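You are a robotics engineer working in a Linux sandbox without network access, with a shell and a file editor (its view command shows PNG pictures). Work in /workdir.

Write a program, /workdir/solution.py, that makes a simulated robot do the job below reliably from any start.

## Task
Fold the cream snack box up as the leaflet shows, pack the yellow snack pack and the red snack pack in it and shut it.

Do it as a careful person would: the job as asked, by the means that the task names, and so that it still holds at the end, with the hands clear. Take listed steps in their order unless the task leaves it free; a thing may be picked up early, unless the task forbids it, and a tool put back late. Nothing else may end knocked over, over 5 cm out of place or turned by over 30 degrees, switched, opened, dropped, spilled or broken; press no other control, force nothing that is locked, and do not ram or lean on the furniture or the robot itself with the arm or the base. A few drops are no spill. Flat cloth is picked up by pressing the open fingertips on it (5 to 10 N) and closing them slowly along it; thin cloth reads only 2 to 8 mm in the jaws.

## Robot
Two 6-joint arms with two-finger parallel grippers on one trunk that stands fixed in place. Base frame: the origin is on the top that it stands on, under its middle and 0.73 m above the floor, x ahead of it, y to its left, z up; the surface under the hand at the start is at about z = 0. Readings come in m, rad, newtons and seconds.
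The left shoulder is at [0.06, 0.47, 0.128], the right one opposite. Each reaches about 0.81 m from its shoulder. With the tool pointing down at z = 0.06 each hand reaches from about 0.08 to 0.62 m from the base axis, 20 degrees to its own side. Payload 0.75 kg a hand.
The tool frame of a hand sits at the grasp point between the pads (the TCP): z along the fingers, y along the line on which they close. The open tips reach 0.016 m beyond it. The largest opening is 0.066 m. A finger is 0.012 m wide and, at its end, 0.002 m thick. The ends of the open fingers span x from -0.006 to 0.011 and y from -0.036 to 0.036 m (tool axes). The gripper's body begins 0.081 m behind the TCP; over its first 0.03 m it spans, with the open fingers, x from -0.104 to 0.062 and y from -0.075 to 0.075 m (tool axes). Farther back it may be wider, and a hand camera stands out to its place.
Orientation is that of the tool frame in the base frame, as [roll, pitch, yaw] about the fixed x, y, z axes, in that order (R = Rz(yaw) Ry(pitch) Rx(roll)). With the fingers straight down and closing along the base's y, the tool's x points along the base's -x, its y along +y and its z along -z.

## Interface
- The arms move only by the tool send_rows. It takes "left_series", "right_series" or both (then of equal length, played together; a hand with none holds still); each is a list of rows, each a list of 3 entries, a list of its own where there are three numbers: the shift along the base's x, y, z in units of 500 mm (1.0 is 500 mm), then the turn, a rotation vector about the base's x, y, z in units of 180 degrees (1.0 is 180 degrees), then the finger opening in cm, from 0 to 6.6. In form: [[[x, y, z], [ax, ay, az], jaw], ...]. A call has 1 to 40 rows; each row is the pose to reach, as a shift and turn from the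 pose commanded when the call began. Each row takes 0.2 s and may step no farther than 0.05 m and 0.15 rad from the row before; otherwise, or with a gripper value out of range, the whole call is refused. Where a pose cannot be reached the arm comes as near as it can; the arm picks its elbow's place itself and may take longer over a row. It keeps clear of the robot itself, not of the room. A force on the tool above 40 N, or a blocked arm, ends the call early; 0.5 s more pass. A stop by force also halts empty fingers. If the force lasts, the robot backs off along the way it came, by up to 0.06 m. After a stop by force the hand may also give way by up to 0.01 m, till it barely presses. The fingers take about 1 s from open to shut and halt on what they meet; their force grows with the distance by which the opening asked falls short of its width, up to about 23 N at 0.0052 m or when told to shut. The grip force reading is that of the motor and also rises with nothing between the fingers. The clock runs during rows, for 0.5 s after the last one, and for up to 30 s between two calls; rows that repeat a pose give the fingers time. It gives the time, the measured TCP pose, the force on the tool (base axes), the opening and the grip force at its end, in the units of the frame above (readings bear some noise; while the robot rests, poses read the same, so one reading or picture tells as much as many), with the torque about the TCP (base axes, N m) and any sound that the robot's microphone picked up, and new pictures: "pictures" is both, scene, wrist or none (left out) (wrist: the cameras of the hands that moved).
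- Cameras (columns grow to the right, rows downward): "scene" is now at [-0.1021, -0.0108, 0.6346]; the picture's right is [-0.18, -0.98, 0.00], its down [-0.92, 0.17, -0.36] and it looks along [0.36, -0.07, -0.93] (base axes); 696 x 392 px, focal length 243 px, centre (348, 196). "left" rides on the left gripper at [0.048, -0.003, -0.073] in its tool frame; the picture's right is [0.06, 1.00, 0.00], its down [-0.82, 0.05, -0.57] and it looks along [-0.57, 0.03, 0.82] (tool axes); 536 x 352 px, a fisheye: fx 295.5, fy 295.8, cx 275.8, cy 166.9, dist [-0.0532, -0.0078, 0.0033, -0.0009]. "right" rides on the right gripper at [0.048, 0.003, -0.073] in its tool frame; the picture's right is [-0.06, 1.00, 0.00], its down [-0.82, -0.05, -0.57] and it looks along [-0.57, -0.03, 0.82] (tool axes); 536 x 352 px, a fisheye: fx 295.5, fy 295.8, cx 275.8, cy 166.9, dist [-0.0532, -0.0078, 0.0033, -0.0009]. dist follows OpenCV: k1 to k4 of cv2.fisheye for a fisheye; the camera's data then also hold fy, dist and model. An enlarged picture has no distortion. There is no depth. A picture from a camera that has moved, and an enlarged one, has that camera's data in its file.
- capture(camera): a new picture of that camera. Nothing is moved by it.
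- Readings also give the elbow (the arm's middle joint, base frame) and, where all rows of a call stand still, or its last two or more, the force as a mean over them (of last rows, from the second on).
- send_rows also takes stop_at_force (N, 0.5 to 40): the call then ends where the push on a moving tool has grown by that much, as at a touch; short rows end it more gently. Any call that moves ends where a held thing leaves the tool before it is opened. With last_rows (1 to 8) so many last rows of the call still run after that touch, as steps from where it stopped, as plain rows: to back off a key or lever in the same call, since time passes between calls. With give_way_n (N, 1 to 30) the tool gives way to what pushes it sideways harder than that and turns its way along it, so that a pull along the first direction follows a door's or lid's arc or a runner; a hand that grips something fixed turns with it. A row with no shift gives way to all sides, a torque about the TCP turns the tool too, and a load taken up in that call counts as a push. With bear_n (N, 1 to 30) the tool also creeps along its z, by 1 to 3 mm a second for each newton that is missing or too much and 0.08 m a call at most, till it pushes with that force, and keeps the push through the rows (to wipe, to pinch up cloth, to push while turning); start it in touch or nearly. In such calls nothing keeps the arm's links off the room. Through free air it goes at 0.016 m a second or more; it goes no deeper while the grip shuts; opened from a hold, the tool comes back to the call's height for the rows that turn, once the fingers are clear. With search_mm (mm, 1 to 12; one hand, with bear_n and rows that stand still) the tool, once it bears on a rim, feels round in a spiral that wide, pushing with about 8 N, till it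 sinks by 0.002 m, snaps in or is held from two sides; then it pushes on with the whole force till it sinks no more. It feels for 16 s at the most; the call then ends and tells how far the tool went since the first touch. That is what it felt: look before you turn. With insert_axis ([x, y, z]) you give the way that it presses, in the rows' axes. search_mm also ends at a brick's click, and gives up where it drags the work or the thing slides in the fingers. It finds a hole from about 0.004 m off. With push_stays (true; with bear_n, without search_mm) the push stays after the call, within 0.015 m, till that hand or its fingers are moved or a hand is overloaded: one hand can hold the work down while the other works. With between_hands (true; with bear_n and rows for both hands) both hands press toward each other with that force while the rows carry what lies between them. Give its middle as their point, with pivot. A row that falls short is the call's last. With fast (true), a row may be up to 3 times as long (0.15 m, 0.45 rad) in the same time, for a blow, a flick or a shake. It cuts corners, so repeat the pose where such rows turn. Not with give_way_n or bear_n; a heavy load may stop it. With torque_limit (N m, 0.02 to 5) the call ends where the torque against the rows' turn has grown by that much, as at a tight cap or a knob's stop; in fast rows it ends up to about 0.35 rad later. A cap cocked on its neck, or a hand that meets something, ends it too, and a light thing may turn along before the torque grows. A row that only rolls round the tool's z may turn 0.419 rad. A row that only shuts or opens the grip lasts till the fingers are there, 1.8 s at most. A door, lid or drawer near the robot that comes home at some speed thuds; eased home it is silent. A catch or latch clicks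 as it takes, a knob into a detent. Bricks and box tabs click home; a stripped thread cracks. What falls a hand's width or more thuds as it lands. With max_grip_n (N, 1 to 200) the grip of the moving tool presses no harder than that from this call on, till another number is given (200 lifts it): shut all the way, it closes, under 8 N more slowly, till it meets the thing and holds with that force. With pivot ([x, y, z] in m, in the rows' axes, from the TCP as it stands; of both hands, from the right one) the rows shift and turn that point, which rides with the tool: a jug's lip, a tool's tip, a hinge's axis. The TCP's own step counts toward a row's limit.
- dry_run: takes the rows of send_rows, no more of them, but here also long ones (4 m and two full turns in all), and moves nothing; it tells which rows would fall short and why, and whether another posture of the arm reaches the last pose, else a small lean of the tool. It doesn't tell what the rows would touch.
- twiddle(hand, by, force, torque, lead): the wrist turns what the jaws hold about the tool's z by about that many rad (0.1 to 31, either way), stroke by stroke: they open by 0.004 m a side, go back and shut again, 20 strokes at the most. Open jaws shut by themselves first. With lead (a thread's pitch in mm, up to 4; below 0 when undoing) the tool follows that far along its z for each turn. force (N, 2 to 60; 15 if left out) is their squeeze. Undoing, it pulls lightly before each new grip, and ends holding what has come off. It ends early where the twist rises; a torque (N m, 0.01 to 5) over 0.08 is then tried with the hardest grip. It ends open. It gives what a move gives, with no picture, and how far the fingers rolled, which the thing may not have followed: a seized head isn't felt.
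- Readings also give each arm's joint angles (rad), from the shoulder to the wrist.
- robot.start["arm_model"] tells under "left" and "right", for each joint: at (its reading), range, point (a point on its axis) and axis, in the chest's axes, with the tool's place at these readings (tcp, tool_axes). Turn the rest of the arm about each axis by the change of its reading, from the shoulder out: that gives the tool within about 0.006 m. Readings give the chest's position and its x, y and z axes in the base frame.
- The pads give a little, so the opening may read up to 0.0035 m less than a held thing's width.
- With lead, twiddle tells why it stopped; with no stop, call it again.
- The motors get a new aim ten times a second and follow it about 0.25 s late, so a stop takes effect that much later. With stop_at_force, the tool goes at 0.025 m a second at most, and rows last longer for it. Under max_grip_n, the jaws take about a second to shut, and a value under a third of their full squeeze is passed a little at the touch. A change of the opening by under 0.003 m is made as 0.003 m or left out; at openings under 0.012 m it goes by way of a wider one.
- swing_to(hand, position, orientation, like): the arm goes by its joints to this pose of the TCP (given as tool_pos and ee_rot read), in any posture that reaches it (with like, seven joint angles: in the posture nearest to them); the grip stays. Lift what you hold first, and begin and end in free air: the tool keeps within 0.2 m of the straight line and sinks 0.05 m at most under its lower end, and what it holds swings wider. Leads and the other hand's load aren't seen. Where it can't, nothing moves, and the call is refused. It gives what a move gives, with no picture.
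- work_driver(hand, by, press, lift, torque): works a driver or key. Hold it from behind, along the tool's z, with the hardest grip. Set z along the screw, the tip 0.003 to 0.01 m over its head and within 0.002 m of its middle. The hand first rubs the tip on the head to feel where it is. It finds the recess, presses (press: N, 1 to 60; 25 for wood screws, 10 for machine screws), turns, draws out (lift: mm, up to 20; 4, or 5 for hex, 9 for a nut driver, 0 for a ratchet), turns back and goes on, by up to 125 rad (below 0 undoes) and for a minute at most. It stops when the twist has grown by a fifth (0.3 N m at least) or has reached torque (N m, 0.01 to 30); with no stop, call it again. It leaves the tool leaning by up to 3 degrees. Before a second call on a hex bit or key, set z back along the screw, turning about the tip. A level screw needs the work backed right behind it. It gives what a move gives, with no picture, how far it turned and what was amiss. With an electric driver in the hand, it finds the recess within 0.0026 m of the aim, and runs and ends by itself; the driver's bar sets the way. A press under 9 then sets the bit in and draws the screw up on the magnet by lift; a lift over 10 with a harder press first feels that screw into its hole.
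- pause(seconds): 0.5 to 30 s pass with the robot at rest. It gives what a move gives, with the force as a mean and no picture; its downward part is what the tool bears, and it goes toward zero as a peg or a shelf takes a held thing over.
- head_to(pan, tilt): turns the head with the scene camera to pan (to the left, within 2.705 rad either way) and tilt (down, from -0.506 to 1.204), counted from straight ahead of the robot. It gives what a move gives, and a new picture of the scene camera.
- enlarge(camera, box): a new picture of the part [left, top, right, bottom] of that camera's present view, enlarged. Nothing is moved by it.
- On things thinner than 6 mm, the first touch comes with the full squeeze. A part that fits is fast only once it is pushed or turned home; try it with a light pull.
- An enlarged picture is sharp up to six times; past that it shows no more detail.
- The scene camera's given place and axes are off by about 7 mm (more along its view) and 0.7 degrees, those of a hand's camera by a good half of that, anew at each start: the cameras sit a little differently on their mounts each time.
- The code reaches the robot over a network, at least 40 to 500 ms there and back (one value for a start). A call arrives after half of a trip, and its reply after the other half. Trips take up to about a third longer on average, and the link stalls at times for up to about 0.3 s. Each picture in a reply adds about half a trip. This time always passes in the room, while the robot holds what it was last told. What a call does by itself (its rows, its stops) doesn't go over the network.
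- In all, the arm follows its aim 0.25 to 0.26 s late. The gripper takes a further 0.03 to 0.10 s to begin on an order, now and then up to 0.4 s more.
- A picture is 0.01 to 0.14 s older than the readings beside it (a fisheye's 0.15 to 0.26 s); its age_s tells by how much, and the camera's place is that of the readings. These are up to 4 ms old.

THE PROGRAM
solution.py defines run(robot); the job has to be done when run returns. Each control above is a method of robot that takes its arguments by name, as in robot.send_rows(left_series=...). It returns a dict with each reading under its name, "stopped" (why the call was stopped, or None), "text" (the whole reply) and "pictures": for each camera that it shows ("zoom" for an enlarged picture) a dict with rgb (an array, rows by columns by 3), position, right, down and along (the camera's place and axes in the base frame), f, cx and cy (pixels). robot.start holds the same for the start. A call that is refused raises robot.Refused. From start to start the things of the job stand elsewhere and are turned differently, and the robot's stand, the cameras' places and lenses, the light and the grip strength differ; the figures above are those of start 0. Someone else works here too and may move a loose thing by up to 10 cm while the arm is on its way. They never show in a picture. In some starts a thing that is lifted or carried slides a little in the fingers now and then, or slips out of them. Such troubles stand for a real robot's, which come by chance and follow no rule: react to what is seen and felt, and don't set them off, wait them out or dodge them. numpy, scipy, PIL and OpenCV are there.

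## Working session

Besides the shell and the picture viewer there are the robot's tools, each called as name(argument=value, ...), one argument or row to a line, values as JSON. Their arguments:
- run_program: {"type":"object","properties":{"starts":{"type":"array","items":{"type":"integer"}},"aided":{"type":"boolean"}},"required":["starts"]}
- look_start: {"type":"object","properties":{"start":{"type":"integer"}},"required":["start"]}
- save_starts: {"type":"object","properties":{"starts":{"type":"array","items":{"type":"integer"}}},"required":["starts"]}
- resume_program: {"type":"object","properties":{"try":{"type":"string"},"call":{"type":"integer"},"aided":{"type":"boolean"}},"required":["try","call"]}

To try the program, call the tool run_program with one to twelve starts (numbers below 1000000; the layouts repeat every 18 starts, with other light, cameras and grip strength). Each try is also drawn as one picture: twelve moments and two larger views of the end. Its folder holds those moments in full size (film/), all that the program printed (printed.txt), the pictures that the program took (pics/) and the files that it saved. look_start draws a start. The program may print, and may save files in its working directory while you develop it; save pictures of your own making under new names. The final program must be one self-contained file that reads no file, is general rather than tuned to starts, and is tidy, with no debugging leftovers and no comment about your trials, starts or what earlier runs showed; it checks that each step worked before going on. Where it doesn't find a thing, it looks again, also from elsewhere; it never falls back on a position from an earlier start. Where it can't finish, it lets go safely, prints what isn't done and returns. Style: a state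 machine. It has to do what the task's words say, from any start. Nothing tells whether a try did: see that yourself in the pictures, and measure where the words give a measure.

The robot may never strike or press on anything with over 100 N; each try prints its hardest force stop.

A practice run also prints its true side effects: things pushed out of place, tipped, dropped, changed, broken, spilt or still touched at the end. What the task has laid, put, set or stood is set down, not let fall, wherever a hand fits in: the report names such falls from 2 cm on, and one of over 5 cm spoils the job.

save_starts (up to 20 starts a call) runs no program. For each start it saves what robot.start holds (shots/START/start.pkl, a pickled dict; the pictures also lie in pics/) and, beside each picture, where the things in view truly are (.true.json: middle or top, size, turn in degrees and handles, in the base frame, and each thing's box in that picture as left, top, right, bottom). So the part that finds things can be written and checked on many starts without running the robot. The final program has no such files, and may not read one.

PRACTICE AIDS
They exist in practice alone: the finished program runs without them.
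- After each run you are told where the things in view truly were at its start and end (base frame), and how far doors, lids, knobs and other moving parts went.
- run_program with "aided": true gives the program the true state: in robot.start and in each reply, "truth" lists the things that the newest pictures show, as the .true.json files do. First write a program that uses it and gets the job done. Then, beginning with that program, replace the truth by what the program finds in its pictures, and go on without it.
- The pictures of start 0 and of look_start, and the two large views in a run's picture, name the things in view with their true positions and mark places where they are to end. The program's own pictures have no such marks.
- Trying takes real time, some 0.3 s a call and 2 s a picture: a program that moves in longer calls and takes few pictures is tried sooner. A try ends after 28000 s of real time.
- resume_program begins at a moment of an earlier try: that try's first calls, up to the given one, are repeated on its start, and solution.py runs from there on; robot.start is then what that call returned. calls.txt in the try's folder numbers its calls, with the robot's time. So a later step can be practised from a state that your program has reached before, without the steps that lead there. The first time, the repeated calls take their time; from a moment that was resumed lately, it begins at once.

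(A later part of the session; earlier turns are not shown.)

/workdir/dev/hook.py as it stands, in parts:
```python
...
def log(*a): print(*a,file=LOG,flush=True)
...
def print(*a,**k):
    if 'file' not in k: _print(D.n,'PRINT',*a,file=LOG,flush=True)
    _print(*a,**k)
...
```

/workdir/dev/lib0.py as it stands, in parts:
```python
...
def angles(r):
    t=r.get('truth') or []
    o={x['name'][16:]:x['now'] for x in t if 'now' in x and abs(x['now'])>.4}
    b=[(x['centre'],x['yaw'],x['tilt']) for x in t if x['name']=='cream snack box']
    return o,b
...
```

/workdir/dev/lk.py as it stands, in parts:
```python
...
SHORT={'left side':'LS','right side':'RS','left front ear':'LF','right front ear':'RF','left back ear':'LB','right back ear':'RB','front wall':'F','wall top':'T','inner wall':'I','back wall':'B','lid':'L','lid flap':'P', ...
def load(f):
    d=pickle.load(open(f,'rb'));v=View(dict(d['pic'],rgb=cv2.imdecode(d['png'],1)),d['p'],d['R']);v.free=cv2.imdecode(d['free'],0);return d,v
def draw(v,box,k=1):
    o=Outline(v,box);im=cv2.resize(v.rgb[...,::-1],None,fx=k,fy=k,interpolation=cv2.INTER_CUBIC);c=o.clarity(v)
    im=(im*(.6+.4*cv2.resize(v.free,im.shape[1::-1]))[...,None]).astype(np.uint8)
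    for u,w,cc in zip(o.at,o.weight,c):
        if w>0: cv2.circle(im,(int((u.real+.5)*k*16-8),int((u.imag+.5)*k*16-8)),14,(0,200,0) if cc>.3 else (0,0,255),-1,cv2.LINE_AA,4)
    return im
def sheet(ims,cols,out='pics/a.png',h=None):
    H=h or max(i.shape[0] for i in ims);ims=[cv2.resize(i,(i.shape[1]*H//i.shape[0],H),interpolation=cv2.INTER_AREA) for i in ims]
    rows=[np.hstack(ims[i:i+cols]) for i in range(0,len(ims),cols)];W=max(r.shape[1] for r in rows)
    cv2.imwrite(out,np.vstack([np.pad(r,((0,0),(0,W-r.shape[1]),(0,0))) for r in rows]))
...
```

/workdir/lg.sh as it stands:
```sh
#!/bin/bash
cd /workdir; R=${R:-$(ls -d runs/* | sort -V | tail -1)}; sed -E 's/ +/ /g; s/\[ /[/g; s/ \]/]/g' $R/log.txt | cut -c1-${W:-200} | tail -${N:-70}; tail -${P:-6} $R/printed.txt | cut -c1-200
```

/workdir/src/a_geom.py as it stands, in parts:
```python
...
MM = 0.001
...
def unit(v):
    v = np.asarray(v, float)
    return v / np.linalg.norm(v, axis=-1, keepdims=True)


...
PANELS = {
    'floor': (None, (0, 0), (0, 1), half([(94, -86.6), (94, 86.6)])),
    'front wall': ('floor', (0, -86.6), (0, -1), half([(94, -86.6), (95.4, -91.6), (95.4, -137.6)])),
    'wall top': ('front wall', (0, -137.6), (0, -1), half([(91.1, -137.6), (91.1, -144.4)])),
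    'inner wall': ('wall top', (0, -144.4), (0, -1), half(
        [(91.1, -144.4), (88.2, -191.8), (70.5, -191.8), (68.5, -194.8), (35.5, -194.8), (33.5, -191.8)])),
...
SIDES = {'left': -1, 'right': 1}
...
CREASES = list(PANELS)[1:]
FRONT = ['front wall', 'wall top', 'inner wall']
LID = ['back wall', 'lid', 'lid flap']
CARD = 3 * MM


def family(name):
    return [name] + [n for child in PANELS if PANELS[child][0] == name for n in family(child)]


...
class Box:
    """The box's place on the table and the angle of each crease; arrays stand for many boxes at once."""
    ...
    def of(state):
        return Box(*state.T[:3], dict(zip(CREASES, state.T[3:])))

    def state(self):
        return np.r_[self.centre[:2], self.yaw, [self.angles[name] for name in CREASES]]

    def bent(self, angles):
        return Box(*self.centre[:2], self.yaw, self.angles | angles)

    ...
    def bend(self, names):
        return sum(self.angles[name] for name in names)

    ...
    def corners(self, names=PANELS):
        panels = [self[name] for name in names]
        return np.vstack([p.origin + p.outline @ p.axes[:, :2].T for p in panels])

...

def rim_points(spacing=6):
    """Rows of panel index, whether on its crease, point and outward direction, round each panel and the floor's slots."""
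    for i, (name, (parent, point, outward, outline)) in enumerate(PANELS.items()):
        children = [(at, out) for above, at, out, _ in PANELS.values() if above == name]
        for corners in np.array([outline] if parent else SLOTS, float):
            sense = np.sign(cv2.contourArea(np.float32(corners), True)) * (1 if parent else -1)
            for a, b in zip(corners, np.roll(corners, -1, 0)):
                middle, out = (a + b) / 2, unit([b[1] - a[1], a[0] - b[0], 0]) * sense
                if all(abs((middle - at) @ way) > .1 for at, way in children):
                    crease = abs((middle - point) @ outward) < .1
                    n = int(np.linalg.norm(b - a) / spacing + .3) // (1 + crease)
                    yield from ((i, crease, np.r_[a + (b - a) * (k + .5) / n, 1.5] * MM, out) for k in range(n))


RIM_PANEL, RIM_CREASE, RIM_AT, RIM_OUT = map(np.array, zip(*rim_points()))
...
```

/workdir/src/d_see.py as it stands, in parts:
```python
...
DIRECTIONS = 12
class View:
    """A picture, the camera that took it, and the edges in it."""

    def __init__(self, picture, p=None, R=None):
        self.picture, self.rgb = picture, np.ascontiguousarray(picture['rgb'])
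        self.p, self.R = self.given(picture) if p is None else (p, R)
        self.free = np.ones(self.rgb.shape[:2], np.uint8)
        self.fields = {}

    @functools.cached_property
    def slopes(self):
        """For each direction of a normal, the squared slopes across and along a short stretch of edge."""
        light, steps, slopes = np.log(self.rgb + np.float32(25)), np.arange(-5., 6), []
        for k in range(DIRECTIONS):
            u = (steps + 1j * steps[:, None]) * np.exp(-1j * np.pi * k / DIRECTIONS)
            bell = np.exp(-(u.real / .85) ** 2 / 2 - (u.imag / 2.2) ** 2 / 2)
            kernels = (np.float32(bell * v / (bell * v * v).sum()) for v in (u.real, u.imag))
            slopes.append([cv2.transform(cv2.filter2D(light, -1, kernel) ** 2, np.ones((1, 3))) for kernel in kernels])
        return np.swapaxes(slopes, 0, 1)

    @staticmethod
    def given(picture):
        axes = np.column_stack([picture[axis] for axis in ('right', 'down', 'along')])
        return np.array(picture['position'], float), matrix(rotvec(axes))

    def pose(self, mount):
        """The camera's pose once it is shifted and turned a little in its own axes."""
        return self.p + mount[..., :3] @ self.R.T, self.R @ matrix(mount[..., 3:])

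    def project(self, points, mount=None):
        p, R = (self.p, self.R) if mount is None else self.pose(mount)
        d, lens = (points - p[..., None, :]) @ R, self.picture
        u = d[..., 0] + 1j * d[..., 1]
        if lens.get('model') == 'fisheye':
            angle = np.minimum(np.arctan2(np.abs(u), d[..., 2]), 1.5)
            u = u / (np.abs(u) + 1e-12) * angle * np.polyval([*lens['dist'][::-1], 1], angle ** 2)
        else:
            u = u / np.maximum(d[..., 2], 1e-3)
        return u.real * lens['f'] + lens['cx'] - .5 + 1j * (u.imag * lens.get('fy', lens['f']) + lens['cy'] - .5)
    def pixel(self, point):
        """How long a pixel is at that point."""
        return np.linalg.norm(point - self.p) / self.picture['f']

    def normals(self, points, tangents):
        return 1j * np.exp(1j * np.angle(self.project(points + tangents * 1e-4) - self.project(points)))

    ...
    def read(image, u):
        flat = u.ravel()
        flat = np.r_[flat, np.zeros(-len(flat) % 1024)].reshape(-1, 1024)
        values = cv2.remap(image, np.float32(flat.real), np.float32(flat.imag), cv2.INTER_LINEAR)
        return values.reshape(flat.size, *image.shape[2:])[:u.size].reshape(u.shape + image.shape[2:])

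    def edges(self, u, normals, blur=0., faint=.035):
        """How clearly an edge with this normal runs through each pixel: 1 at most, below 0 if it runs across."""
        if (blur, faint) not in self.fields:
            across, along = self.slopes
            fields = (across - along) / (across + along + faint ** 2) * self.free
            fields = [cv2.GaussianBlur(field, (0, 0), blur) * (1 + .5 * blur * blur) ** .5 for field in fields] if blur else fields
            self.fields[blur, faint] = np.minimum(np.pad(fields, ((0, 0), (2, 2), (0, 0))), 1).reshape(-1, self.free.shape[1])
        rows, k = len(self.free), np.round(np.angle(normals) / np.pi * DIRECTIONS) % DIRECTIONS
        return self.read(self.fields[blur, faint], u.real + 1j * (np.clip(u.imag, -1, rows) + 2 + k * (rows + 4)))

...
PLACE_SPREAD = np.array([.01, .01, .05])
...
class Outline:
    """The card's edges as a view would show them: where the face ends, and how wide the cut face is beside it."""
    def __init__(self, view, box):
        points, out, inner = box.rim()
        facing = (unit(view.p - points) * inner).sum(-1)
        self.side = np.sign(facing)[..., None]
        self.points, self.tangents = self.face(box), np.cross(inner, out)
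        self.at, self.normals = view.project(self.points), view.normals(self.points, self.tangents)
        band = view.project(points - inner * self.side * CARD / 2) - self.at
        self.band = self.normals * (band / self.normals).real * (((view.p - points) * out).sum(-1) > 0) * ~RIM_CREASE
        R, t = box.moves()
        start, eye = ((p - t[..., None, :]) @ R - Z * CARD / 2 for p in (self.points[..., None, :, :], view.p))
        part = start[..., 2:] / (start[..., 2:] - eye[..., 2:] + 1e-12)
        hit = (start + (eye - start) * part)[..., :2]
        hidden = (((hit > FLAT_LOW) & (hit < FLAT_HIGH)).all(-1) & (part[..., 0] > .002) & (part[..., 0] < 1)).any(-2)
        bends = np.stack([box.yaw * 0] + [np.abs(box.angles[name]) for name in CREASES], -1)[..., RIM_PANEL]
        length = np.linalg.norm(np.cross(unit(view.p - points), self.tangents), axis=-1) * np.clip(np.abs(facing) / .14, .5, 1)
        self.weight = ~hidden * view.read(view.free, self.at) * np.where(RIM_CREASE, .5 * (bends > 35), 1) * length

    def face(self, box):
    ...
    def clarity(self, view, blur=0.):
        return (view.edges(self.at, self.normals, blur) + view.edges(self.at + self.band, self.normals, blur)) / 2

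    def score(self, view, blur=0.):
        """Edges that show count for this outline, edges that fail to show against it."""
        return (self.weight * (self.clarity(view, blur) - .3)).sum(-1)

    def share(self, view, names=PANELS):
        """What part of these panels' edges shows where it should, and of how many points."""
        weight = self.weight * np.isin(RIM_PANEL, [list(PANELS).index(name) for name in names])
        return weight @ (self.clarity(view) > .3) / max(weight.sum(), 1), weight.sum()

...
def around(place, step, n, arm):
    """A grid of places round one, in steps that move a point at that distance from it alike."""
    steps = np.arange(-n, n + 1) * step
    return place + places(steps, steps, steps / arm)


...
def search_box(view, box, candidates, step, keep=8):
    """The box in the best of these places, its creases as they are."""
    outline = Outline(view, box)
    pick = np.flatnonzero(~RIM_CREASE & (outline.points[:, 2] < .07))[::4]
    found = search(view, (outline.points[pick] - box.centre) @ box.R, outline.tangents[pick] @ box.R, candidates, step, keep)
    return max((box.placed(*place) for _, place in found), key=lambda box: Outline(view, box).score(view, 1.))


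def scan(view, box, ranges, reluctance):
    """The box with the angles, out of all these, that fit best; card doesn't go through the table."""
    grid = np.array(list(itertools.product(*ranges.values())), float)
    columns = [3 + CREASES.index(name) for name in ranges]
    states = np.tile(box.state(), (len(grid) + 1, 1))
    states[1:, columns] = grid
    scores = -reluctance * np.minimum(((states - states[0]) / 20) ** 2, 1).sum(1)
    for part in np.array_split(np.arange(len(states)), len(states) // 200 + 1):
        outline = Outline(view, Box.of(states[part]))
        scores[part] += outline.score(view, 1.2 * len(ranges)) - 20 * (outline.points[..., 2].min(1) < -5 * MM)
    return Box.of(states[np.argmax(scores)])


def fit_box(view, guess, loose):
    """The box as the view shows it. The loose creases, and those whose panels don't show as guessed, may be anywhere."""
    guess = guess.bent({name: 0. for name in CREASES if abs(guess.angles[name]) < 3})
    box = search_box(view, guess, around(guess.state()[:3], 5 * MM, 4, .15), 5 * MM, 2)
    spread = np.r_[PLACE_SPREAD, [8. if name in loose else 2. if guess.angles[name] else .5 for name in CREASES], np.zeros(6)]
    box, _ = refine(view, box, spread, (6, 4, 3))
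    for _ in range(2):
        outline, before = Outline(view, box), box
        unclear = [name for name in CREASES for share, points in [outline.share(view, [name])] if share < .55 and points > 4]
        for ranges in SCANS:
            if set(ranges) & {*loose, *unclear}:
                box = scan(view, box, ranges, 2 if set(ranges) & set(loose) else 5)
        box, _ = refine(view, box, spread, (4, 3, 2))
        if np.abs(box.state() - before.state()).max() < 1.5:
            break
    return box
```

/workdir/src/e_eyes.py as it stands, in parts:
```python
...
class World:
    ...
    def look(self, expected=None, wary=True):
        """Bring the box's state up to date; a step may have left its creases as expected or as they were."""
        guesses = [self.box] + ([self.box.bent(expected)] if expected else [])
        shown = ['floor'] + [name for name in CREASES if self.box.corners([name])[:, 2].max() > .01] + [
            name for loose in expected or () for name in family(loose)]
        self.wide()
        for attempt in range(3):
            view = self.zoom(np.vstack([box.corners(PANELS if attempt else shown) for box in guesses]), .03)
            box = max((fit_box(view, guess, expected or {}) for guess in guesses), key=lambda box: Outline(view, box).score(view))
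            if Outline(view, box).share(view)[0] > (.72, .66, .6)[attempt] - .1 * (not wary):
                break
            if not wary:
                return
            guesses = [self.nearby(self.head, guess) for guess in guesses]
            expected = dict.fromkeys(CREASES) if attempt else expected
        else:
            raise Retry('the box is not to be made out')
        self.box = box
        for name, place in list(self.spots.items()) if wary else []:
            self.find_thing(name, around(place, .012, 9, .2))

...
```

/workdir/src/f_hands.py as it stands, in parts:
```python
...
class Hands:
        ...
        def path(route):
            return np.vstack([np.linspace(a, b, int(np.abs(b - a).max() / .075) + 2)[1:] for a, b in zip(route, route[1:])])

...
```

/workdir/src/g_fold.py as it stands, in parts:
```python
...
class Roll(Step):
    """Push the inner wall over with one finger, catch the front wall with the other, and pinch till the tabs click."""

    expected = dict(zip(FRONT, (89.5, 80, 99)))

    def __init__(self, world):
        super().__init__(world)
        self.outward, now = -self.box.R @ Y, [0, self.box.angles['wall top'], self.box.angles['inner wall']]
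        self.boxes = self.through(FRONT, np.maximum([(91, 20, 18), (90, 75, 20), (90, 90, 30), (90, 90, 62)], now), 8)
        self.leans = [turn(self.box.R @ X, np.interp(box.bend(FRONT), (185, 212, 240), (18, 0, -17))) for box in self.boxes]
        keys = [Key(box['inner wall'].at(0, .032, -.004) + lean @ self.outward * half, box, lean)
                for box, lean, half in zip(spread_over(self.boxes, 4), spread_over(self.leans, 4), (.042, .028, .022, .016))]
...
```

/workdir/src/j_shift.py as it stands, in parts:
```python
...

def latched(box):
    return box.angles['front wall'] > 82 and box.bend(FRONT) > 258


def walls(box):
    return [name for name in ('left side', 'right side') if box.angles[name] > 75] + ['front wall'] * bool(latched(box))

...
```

run_program(
  starts=[6,8],
  aided=true,
)

```text
start 6: the program ran to its end; ended at 1364 s after 637 calls; force stops 4, the hardest at 45 N; side effects: none; picture: runs/076_start6/film.png
truly, at the start (base frame, m): cream snack box middle [0.135, -0.14, 0.002], turned -180.0 degrees; yellow snack pack middle [0.164, 0.227, 0.02], turned -94.0 degrees; cream snack box inside top [0.135, -0.142, 0.003], turned -180.0 degrees; red snack pack middle [0.16, 0.133, 0.02], turned -90.0 degrees; box leaflet middle [0.461, -0.215, 0.133], turned -86.0 degrees; cream snack box left side middle [0.255, -0.139, 0.002], turned to 0.0 degrees (shut 90.0, open 0.0); cream snack box left back ear middle [0.255, -0.251, 0.002], turned to 0.0 degrees (shut 90.0, open 0.0); cream snack box left front ear middle [0.254, -0.027, 0.002], turned to -0.0 degrees (shut 90.0, open 0.0); small board middle [0.162, 0.18, 0.005], turned -92.0 degrees; cream snack box back wall middle [0.135, -0.252, 0.002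], turned to -0.0 degrees (shut 90.0, open 0.0); cream snack box front wall middle [0.135, -0.028, 0.002], turned to -0.0 degrees (shut 90.0, open 0.0); cream snack box inner wall middle [0.134, 0.03, 0.002], turned to -0.0 degrees (shut 90.0, open 0.0); cream snack box left lid wing middle [0.245, -0.362, 0.002], turned to 0.0 degrees (shut 90.0, open 0.0); cream snack box wall top middle [0.135, 0.001, 0.002], turned to -0.0 degrees (shut 90.0, open 0.0); cream snack box lid middle [0.136, -0.359, 0.002], turned to 0.0 degrees (shut 90.0, open 0.0); cream snack box right side middle [0.015, -0.14, 0.002], turned to 0.0 degrees (shut 90.0, open 0.0)
truly, at the end (base frame, m): cream snack box middle [0.195, -0.143, 0.002], turned 161.0 degrees; yellow snack pack middle [0.164, 0.227, 0.02], turned -94.0 degrees; cream snack box inside top [0.194, -0.144, 0.003], turned 161.0 degrees; red snack pack middle [0.16, 0.133, 0.02], turned -90.0 degrees; box leaflet middle [0.461, -0.215, 0.133], turned -86.0 degrees; cream snack box left lid wing middle [0.224, -0.389, 0.002], turned to 0.1 degrees (shut 90.0, open 0.0); cream snack box left back ear middle [0.229, -0.242, 0.028], turned to 91.5 degrees (shut 90.0, open 0.0); cream snack box left side middle [0.284, -0.174, 0.027], turned to 89.2 degrees (shut 90.0, open 0.0); cream snack box lid middle [0.122, -0.349, 0.002], turned to 0.2 degrees (shut 90.0, open 0.0); cream snack box lid flap middle [0.088, -0.446, 0.002], turned to 0.0 degrees (shut 90.0, open 0.0); cream snack box back wall middle [0.157, -0.248, 0.002], turned to -0.2 degrees (shut 90.0, open 0.0)
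truly, parts that move: cream snack box left side turns from 90 (shut) to 0 (open) degrees: 0 at the start, 0 to 147.9 on the way, 89.2 at the end; cream snack box left back ear turns from 90 (shut) to 0 (open) degrees: 0 at the start, -33.3 to 156.7 on the way, 91.5 at the end; cream snack box left front ear turns from 90 (shut) to 0 (open) degrees: -0 at the start, -33.4 to 155.2 on the way, 89.6 at the end; cream snack box back wall turns from 90 (shut) to 0 (open) degrees: -0 at the start, -0.8 to 0.2 on the way, -0.2 at the end; cream snack box front wall turns from 90 (shut) to 0 (open) degrees: -0 at the start, -0 to 90.7 on the way, 89.4 at the end; cream snack box inner wall turns from 90 (shut) to 0 (open) degrees: -0 at the start, -1.6 to 110.8 on the way, 90 at the end; cream snack box left lid wing turns from 90 (shut) to 0 (open) degrees: 0 at the start, 0 to 0.1 on the way, 0.1 at the end; cream snack box wall top turns from 90 (shut) to 0 (open) degrees: -0 at the start, -0 to 98.3 on the way, 89.2 at the end
While rolling the front wall in: stopped in row 4 (left hand): the force on the tool passed its limit at 42 N (the readings are from after the stop); the commanded pose is now the measured one
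While rolling the front wall in: stopped in row 4 (left hand): the force on the tool passed its limit at 44 N (the readings are from after the stop); the commanded pose is now the measured one
While rolling the front wall in: stopped in row 4 (left hand): the force on the tool passed its limit at 45 N (the readings are from after the stop); the commanded pose is now the measured one
While rolling the front wall in: stopped in row 3 (left hand): the force on the tool passed its limit at 42 N (the readings are from after the stop); the commanded pose is now the measured one
The box is folded, packed and shut.

start 8: the program ran to its end; ended at 1033 s after 421 calls; force stops 0; side effects: none; picture: runs/076_start8/film.png
truly, at the start (base frame, m): cream snack box middle [0.218, 0.135, 0.002], turned 9.0 degrees; yellow snack pack middle [0.112, -0.227, 0.02], turned 19.0 degrees; cream snack box inside top [0.218, 0.136, 0.003], turned 9.0 degrees; red snack pack middle [0.2, -0.194, 0.02], turned 23.0 degrees; cream snack box right front ear middle [0.354, 0.043, 0.002], turned to -0.0 degrees (shut 90.0, open 0.0); cream snack box right side middle [0.336, 0.154, 0.002], turned to 0.0 degrees (shut 90.0, open 0.0); cream snack box front wall middle [0.236, 0.024, 0.002], turned to -0.0 degrees (shut 90.0, open 0.0); cream snack box wall top middle [0.241, -0.005, 0.002], turned to -0.0 degrees (shut 90.0, open 0.0); cream snack box inner wall middle [0.246, -0.033, 0.002], turned to -0.0 degrees (shut 90.0, open 0.0); cream snack box right back ear middle [0.317, 0.265, 0.002], turned to 0.0 degrees (shut 90.0, open 0.0); cream snack box left front ear middle [0.119, 0.004, 0.002], turned to -0.0 degrees (shut 90.0, open 0.0); cream snack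 box back wall middle [0.199, 0.245, 0.002], turned to -0.0 degrees (shut 90.0, open 0.0); small board middle [0.156, -0.211, 0.005], turned 21.0 degrees; cream snack box left side middle [0.1, 0.115, 0.002], turned to 0.0 degrees (shut 90.0, open 0.0); cream snack box left back ear middle [0.082, 0.225, 0.002], turned to 0.0 degrees (shut 90.0, open 0.0); cream snack box right lid wing middle [0.289, 0.372, 0.002], turned to 0.0 degrees (shut 90.0, open 0.0)
truly, at the end (base frame, m): cream snack box middle [0.166, 0.136, 0.002], turned 20.0 degrees; yellow snack pack middle [0.112, -0.227, 0.02], turned 19.0 degrees; cream snack box inside top [0.165, 0.138, 0.003], turned 20.0 degrees; red snack pack middle [0.2, -0.194, 0.02], turned 23.0 degrees; cream snack box right lid wing middle [0.194, 0.382, 0.002], turned to 0.0 degrees (shut 90.0, open 0.0); cream snack box right back ear middle [0.199, 0.237, 0.026], turned to 88.2 degrees (shut 90.0, open 0.0); cream snack box right side middle [0.254, 0.167, 0.027], turned to 91.4 degrees (shut 90.0, open 0.0); cream snack box lid middle [0.092, 0.343, 0.002], turned to -0.0 degrees (shut 90.0, open 0.0)
truly, parts that move: cream snack box right front ear turns from 90 (shut) to 0 (open) degrees: -0 at the start, -57.8 to 157 on the way, 89.6 at the end; cream snack box right side turns from 90 (shut) to 0 (open) degrees: 0 at the start, 0 to 154.4 on the way, 91.4 at the end; cream snack box front wall turns from 90 (shut) to 0 (open) degrees: -0 at the start, -0 to 90.6 on the way, 89.5 at the end; cream snack box wall top turns from 90 (shut) to 0 (open) degrees: -0 at the start, -0 to 97.7 on the way, 79.7 at the end; cream snack box inner wall turns from 90 (shut) to 0 (open) degrees: -0 at the start, -0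 to 113 on the way, 99.4 at the end; cream snack box right back ear turns from 90 (shut) to 0 (open) degrees: 0 at the start, -57.8 to 153.8 on the way, 88.2 at the end; cream snack box left front ear turns from 90 (shut) to 0 (open) degrees: -0 at the start, -44.6 to 161.6 on the way, 89.6 at the end; cream snack box back wall turns from 90 (shut) to 0 (open) degrees: -0 at the start, -0.5 to 0.3 on the way, 0 at the end
The box is folded, packed and shut.
```

```bash
cd /workdir; for r in runs/076*; do R=$r P=0 ./lg.sh; done
```

```text
12 survey @144,-145,179 e10,-6,-0.2 l475,-222e16 b173,170e15 r170,125e12 y174,219e13 edges []
108 look @144,-146,179 e10,-6,-0.3 1.00 
 cal l 10 off [-1.1 0.4 0.4 3.3 0.6 -0.9] shift [16.6 -10.5 1.3] cam [-0.5 -2. 5.8] miss 0.9 1.6
 cal r 10 off [-1. -0.2 0.1 1.7 -3. -1.2] shift [-2.5 -5.9 1.1] cam [1.9 -0.8 -0.1] miss 1.0 1.9
108 Lift LS 0.0 r[1 0] l[0 3]
128 look LS9 @143,-146,179 e10,-6,0.0 0.99 
128 Raise LS 0.1 r[3 -3] l[0 3]
157 look LS88 LF-16 LB-16 @140,-145,178 e10,-6,-0.9 0.99 
157 Carry for Lift RS to 155,-164,148 65.3 r[0 0]
171 look @154,-166,148 e11,-6,-0.9 1.00 
171 Lift RS 0.1 r[-1 -3] l[-3 5]
194 look RS7 @157,-167,149 e10,-7,-0.5 0.99 
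194 Raise RS 0.1 r[-1 -3] l[0 6]
225 look RS87 RF-15 RB-15 @159,-168,150 e10,-6,-0.7 0.99 
225 Ear LB 0.1 r[1 0] l[0 3]
245 look LB72 @171,-160,157 e9,-6,-0.9 0.98 
245 Ear LB 0.1 r[1 0] l[-1 3]
265 look LS81 LB92 @171,-160,157 e9,-6,-0.9 0.98 
265 Ear RB 0.1 r[-1 0] l[0 3]
287 look RS80(83) RB90 @171,-159,157 e9,-7,-0.8 0.97 
287 Ear RF 0.1 l[-1 3] r[0 0]
308 look RS75 RF95(93) @171,-160,157 e10,-6,-0.9 0.95 
308 Ear LF 0.3 l[0 3] r[-3 -1]
330 look LS75(78) LF91(95) @170,-160,157 e10,-7,-0.9 0.95 
330 Raise left side again 0.1 r[3 0] l[-2 2]
350 look LS88 @171,-160,157 e10,-7,-1.0 0.95 
350 Raise right side again 0.1 r[-3 0] l[1 6]
372 look RS88 @171,-160,157 e10,-7,-1.0 0.94 
372 Lift I 0.0 l[0 1] r[0 0]
390 look RF95(91) @170,-161,157 e10,-6,-0.9 0.95 
390 Raise I 0.2 l[0 3] r[-3 -1]
413 look RF95(91) T10(3) I-2(3) @170,-162,156 e10,-7,-0.2 0.95 
413 Raise I 0.2 l[-3 3] r[2 -2]
436 look RF95(91) F48 T15(8) I1(8) @170,-163,156 e10,-7,-0.2 0.94 
436 Carry for Roll I to 234,-114,177 1.0 r[0 0]
451 look T15(8) I1(9) @235,-115,177 e10,-8,-0.8 0.95 
451 Roll I 0.1 l[-5 0] r[2 -3]
TEXT 471 heard: click, click
482 look LS89(85) LF90(94) RF90(92) F90(72) T79(11) I100(3) @235,-116,177 e10,-7,-0.9 0.87 
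482 Roll I 0.1 l[-5 0] r[2 -3]
513 look LS89(85) LF90(94) F90(59) T80(17) I99(25) @236,-117,176 e9,-8,-0.4 0.86 
513 Roll I 0.1 l[-5 0] r[2 -3]
544 look LS89(85) LF90(94) F90(55) I99(107) @237,-119,175 e9,-7,-0.1 0.83 
544 Roll I 0.1 l[-3 0] r[0 -3]
!! 550 stopped in row 4 (left hand): the force on the tool passed its limit at 42 N (the readings are from after the 
550 PRINT While rolling the front wall in: stopped in row 4 (left hand): the force on the tool passed its limit at 42 N (the readings are from after the stop); the commanded pose is now the measured o
563 look LF90(94) F90(64) I99(108) @238,-124,175 e10,-7,-0.6 0.84 
563 Roll I 0.1 l[-5 0] r[0 -3]
!! 569 stopped in row 4 (left hand): the force on the tool passed its limit at 44 N (the readings are from after the 
569 PRINT While rolling the front wall in: stopped in row 4 (left hand): the force on the tool passed its limit at 44 N (the readings are from after the stop); the commanded pose is now the measured o
582 look F90(64) I98(108) @238,-124,175 e9,-7,-0.6 0.85 
582 Roll I 0.1 l[-5 0] r[0 -3]
!! 588 stopped in row 4 (left hand): the force on the tool passed its limit at 45 N (the readings are from after the 
588 PRINT While rolling the front wall in: stopped in row 4 (left hand): the force on the tool passed its limit at 45 N (the readings are from after the stop); the commanded pose is now the measured o
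601 look LS89(86) F89(64) T88(79) I91(108) @238,-124,175 e10,-7,-0.6 0.84 
601 Roll I 0.1 l[-5 0] r[0 -3]
!! 608 stopped in row 3 (left hand): the force on the tool passed its limit at 42 N (the readings are from after the 
608 PRINT While rolling the front wall in: stopped in row 3 (left hand): the force on the tool passed its limit at 42 N (the readings are from after the stop); the commanded pose is now the measured o
621 look LS89(86) F89(64) T89(79) I90(108) @238,-124,175 e10,-8,-0.7 0.85 
621 Carry for Lift I to 205,-149,160 3.5 r[0 0]
637 look F89(96) T89(81) I90(109) @205,-147,160 e10,-4,-0.9 0.89 
UNTIL
637 PRINT The box is folded, packed and shut.
END done LS89 RS89 LF90 RF90 LB92 RB90 F89 T89 I90 B-0 L0 P0 LW0 RW0
took 1484s, 637 calls, clock 1363 {'send_rows': 1128, 'swing_to': 30, 'head_to': 4, 'enlarge': 14, 'capture': 67, 'pause': 111}
12 survey @227,133,9 e10,-2,0.4 l none b164,-208e8 r208,-194e8 y120,-226e8 edges [np.float64(0.39), np.float64(0.53)]
117 look @227,133,9 e9,-2,0.4 1.00 
 cal l 10 off [-0.5 0.1 0.1 1.3 -2.5 -2.3] shift [2.9 -1.6 0.8] cam [0.1 -1.5 -4.8] miss 0.9 1.5
 cal r 10 off [0.4 0.1 -0. -1.5 -0.9 -1.4] shift [4.7 0.6 -0.2] cam [2. -2.2 4.1] miss 0.8 1.2
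117 Lift LS 0.1 l[1 0] r[-2 5]
139 look LS12 @227,133,9 e9,-1,0.3 1.00 
139 Raise LS 0.1 l[3 0] r[-2 5]
167 look LS90 LF-23 LB-23 @228,133,8 e10,-1,-0.1 0.99 
167 Carry for Lift RS to 180,135,18 2.3 l[0 0]
182 look @179,135,17 e9,-1,-0.0 0.99 
182 Lift RS 0.0 l[-1 0] r[2 2]
202 look RS10 @177,135,19 e9,-1,0.2 0.99 
202 Raise RS 0.1 l[-3 -3] r[1 3]
227 look RS92 RF-32 RB-32 @176,134,19 e9,-1,-0.6 0.99 
227 Ear LB 0.1 l[1 0] r[-1 3]
249 look LS82 LB91 @176,133,19 e9,-1,-0.5 0.98 
249 Ear RB 0.1 l[-1 -1] r[-1 3]
269 look RS85 RB88 @176,133,19 e9,-1,-0.6 0.97 
269 Ear RF 0.1 r[0 3] l[2 -2]
289 look RS78 RF92(86) @176,133,19 e9,-1,-0.5 0.96 
289 Ear LF 0.1 r[1 3] l[0 0]
310 look LS78(80) LF95 RF92(87) @175,135,19 e10,-1,-0.4 0.96 
310 Raise right side again 0.1 l[-3 -3] r[1 3]
330 look RS92 RF92(88) @175,134,19 e10,0,-0.5 0.97 
330 Raise left side again 0.1 l[3 -3] r[1 3]
352 look LS90 @175,133,19 e10,-1,-0.6 0.99 
352 Lift I 0.0 r[0 1] l[0 0]
370 look I2 @175,134,19 e10,-1,-0.5 0.98 
370 Raise I 0.1 r[0 3] l[-2 -2]
391 look F37(39) T27(7) I5(23) @175,135,19 e10,-1,-0.4 0.97 
391 Roll I 0.4 r[3 0] l[-2 -2]
TEXT 409 heard: click, click
421 look LF90 RF90 F90 T80 I99(113) @175,135,19 e9,0,-0.5 0.90 
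UNTIL
421 PRINT The box is folded, packed and shut.
END done LS91 RS91 LF90 RF90 LB91 RB88 F90 T80 I99 B0 L-0 P0 LW0 RW0
took 1069s, 421 calls, clock 1032 {'send_rows': 772, 'swing_to': 22, 'head_to': 4, 'enlarge': 14, 'capture': 63, 'pause': 91}
```

```bash
cd /workdir && cat > dev/f1.py <<'E'
import sys;sys.path.insert(0,'dev')
from lk import *
def st(b): return ' '.join('%s%.0f'%(SHORT[k],a) for k,a in b.angles.items() if abs(a)>1.5)
def crop(v,b,names,k=3,m=14):
    u=v.project(b.corners(names));x0,x1,y0,y1=(int(max(0,t)*k) for t in (u.real.min()-m,u.real.max()+m,u.imag.min()-m,u.imag.max()+m));return lambda bb:draw(v,bb,k)[y0:y1,x0:x1]
if __name__=='__main__':
  ims=[]
  for f in sys.argv[2:]:
    d,v=load(f);before=Box.of(d['before']);e=d['expected'] or {};true=Box.of(d['est']).bent(d['A']);c=crop(v,true,[n for k in e for n in family(k)] or PANELS)
    for g in before,before.bent(e):
        b=fit_box(v,g,e);print(' ->',st(b),'%.1f'%Outline(v,b).score(v));ims.append(c(b))
    print('true',st(true),'%.1f'%Outline(v,true).score(v));ims.append(c(true))
  sheet(ims,3,h=int(sys.argv[1]))
E
export OMP_NUM_THREADS=1 OPENBLAS_NUM_THREADS=1; python dev/f1.py 480 runs/076_start6/look0482.pkl runs/076_start8/look0421.pkl
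```

```text
 -> F72 T11 I3 LS85 LF94 LB91 RS88 RF92 RB90 95.1
 -> F61 T83 I101 LS85 LF90 LB91 RS88 RF90 RB90 79.1
true F90 T79 I100 LS89 LF90 LB92 RS89 RF90 RB90 83.5
 -> F81 T5 I16 LS89 LF90 LB90 RS92 RF89 RB88 91.0
 -> F90 T78 I113 LS89 LF90 LB91 RS92 RF89 RB88 103.4
true F90 T80 I99 LS91 LF90 LB91 RS91 RF90 RB88 76.1
```

View /workdir/pics/a.png

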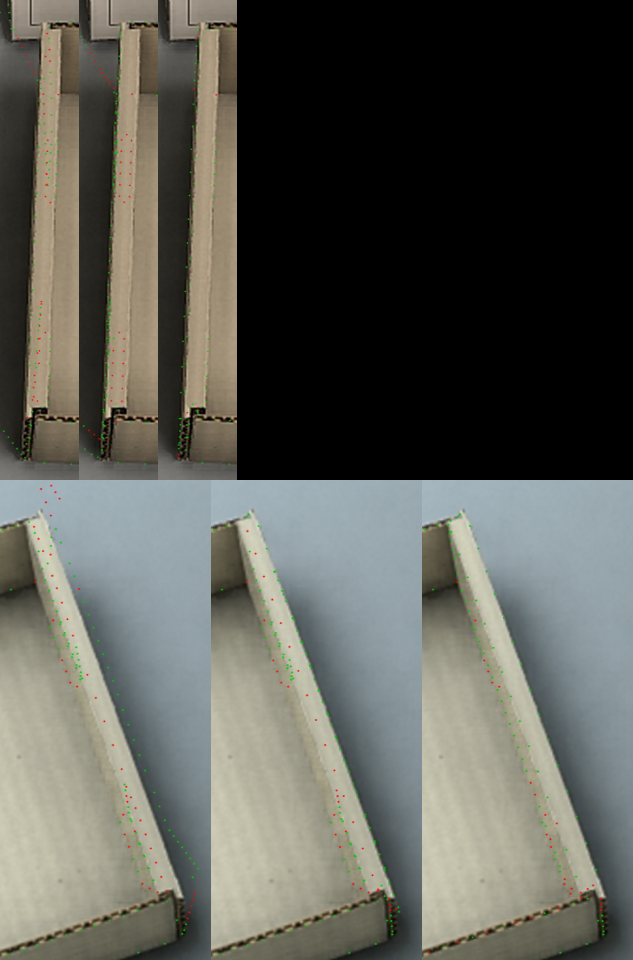

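```bash
cd /workdir && python - <<'E'
s=open('src/d_see.py').read()
a=s.index("    @functools.cached_property\n    def slopes");b=s.index("    @staticmethod\n    def given")
s=s[:a]+'''    @functools.cached_property
    def slopes(self):
        """For each direction of a normal, the squared slopes across a short stretch of edge, along it, and broadly across it."""
        light, steps, slopes = np.log(self.rgb + np.float32(25)), np.arange(-5., 6), []
        broad = cv2.GaussianBlur(light, (0, 0), 2.5)
        broad = np.gradient(broad, axis=1), np.gradient(broad, axis=0)
        for angle in np.arange(DIRECTIONS) * np.pi / DIRECTIONS:
            u = (steps + 1j * steps[:, None]) * np.exp(-1j * angle)
            bell = np.exp(-(u.real / .85) ** 2 / 2 - (u.imag / 2.2) ** 2 / 2)
            images = [cv2.filter2D(light, -1, np.float32(bell * v / (bell * v * v).sum())) for v in (u.real, u.imag)]
            images.append(cv2.addWeighted(broad[0], np.cos(angle), broad[1], np.sin(angle), 0))
            slopes.append([cv2.transform(image * image, np.ones((1, 3))) for image in images])
        return np.swapaxes(slopes, 0, 1)

    def learn_card(self, box):
        """Mark what is clearly bluer than the card is here, and so cannot be card."""
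        light = np.log(cv2.GaussianBlur(self.rgb, (0, 0), 1) + np.float32(8))
        warmth, u = light[..., 0] - light[..., 2], self.project(np.array([box.at(x, y, 3) for x in range(-80, 81, 16) for y in range(-72, 73, 16)]))
        card = np.quantile(self.read(warmth, u), .35)
        self.bare = np.clip((card - .16 - cv2.dilate(warmth, np.ones((3, 3)))) / .08, 0, 1) * self.free

'''+s[b:]
s=s.replace("""        self.fields = {}
""","""        self.bare, self.fields = np.zeros(self.free.shape, np.float32), {}
""")
s=s.replace("""            across, along = self.slopes
            fields = (across - along) / (across + along + faint ** 2) * self.free
""","""            across, along, broad = self.slopes
            fields = (np.maximum(across - broad, 0) - along) / (across + along + faint ** 2) * self.free
""")
s=s.replace("""        facing = (unit(view.p - points) * inner).sum(-1)
        self.side = np.sign(facing)[..., None]
""","""        self.side = np.sign(((view.p - points) * inner).sum(-1))[..., None]
""")
s=s.replace("""        length = np.linalg.norm(np.cross(unit(view.p - points), self.tangents), axis=-1) * np.clip(np.abs(facing) / .14, .5, 1)
        self.weight = ~hidden * view.read(view.free, self.at) * np.where(RIM_CREASE, .5 * (bends > 35), 1) * length
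""","""        weight = np.float32(~hidden * view.read(view.free, self.at) * np.where(RIM_CREASE, bends > 35, 1))
        self.weight = weight / np.maximum(self.crowd(weight, RIM_SPACING * MM / view.pixel(points.reshape(-1, 3).mean(0))), 1)
        self.astray = view.read(view.bare, view.project(points - out * 3 * MM))

    def crowd(self, weight, spacing):
        \"\"\"How many edges run through each point's place in the picture; together they count as one.\"\"\"
        at = np.complex64(self.at)
        apart = (at[..., None, :] - at[..., None]) * np.complex64(self.normals.conj()[..., None])
        near = np.maximum(1 - np.abs(apart.real) / 3.5, 0) * np.maximum(1 - np.abs(apart.imag) / np.float32(2 * spacing), 0)
        return (near @ weight[..., None])[..., 0] / 2
""")
s=s.replace("""        return (self.weight * (self.clarity(view, blur) - .3)).sum(-1)
""","""        return (self.weight * (self.clarity(view, blur) - .22) - self.astray).sum(-1)
""").replace('"""Edges that show count for this outline, edges that fail to show against it."""','"""Edges that show count for this outline; those that fail to, and card where there is none, against it."""')
s=s.replace("""    guess = guess.bent({name: 0. for name in CREASES if abs(guess.angles[name]) < 3})
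    box = search_box(view, guess, around(guess.state()[:3], 5 * MM, 4, .15), 5 * MM, 2)
    spread = np.r_[PLACE_SPREAD, [8. if name in loose else 2. if guess.angles[name] else .5 for name in CREASES], np.zeros(6)]
""","""    guess = guess.bent({name: 0. for name in CREASES if abs(guess.angles[name]) < 3} | (LATCHED if latched(guess) else {}))
    box, locked = search_box(view, guess, around(guess.state()[:3], 5 * MM, 4, .15), 5 * MM, 2), LATCHED if latched(guess) else ()
    spread = [0. if name in locked else 8. if name in loose else 2. if guess.angles[name] else .5 for name in CREASES]
    spread = np.r_[PLACE_SPREAD, spread, np.zeros(6)]
""")
s=s.replace("""            if set(ranges) & {*loose, *unclear}:""","""            if set(ranges) & {*loose, *unclear} - {*locked}:""")
s=s.replace("""    for part in np.array_split(np.arange(len(states)), len(states) // 200 + 1):""","""    scores -= 50 * (Box.of(states).bend(FRONT) > 255)
    for part in np.array_split(np.arange(len(states)), len(states) // 12 + 1):""")
s=s.replace("""    grid = np.array(list(itertools.product(*ranges.values())), float)
    columns""","""    grid = np.array(list(itertools.product(*ranges.values())), float)
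    columns""")
open('src/d_see.py','w').write(s)
s=open('src/a_geom.py').read()
s=s.replace("CARD = 3 * MM\n","""CARD = 3 * MM
LATCHED = dict(zip(FRONT, (89.5, 80., 99.3))) | {f'{side} {part}': 90. for side in SIDES for part in ('side', 'front ear')}
RIM_SPACING = 6
""").replace("def rim_points(spacing=6):","""def latched(box):
    \"\"\"Whether the inner wall's tabs are in their slots, which holds the front and the sides fast.\"\"\"
    return box.angles['front wall'] > 82 and box.bend(FRONT) > 262


def rim_points():""").replace("/ spacing + .3)","/ RIM_SPACING + .3)")
open('src/a_geom.py','w').write(s)
s=open('src/j_shift.py').read()
s=s.replace("""def latched(box):
    return box.angles['front wall'] > 82 and box.bend(FRONT) > 258


""","")
open('src/j_shift.py','w').write(s)
s=open('src/g_fold.py').read()
s=s.replace("expected = dict(zip(FRONT, (89.5, 80, 99)))","expected = LATCHED")
open('src/g_fold.py','w').write(s)
s=open('src/e_eyes.py').read()
s=s.replace("""            box = max((fit_box(view, guess, expected or {})""","""            view.learn_card(guesses[0])
            box = max((fit_box(view, guess, expected or {})""")
open('src/e_eyes.py','w').write(s)
E
sed -i 's/d,v=load(f);before=Box.of(d\[.before.\]);/d,v=load(f);before=Box.of(d["before"]);v.learn_card(before);/' dev/f1.py
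cat > dev/reg.py <<'E'
# regression over saved looks: prints only errors
import sys;sys.path.insert(0,'dev')
from lk import *
for run in sys.argv[1:]:
    run,*rng=run.split(':');prev={};o=[];t0=time.time();n=0
    for f in sorted(glob.glob(run+'/look*.pkl')):
        d,v=load(f);k=int(f[-8:-4]);before=Box.of(d['before']).bent(prev);prev=dict(d['A']);e=d['expected'] or {}
        if rng and not int(rng[0])<=k<=int(rng[1]): continue
        v.learn_card(before);n+=1
        fits=[fit_box(v,g,e) for g in [before]+[before.bent(e)]*bool(e)];sc=[Outline(v,b).score(v) for b in fits];b=fits[np.argmax(sc)];T=d['fresh']
        err=['%s%.0f(%.0f)'%(SHORT[c],T[c],b.angles[c]) for c in T if abs(T[c]-b.angles[c])>3 and c not in FRONT[1:]]
        if all(c in T for c in FRONT[1:]) and abs(sum(T[c]-b.angles[c] for c in FRONT[1:]))>3: err.append('TI%.0f(%.0f)'%(sum(T[c] for c in FRONT[1:]),b.bend(FRONT[1:])))
        sh=Outline(v,b).share(v)[0];amb=len(fits)>1 and np.abs(fits[0].state()-fits[1].state()).max()>10
        if err or sh<.75 or amb and abs(sc[0]-sc[1])<8: o.append('%d: %s s%.2f%s'%(k,' '.join(err),sh,' d%.0f'%(sc[1]-sc[0]) if amb else ''))
    print(run[5:],'%.1fs'%((time.time()-t0)/max(n,1)),' | '.join(o),flush=True)
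E
export OMP_NUM_THREADS=1 OPENBLAS_NUM_THREADS=1; python dev/f1.py 480 runs/076_start6/look0482.pkl runs/076_start8/look0421.pkl;  (python dev/reg.py runs/076_start6 > /tmp/m1 2>&1 & python dev/reg.py runs/076_start8 > /tmp/m2 2>&1; wait); cat /tmp/m1 /tmp/m2
```

```text
 -> F90 T6 I-2 LS85 LF94 LB91 RS88 RF87 RB90 93.9
 -> F90 T80 I99 LS90 LF90 LB91 RS90 RF90 RB89 87.5
true F90 T79 I100 LS89 LF90 LB92 RS89 RF90 RB90 87.4
 -> F88 T9 I121 LS89 LF95 LB91 RS92 RF90 RB88 82.0
 -> F90 T80 I99 LS90 LF90 LB91 RS90 RF90 RB88 83.8
true F90 T80 I99 LS91 LF90 LB91 RS91 RF90 RB88 71.5
076_start6 1.8s 265: LS81(84) s0.96 | 330: LS75(78) s0.91 | 482: LF90(84) TI179(2) s0.86 d-16
076_start8 2.4s 370: TI2(5) s0.96 | 421:  s0.83 d3
```

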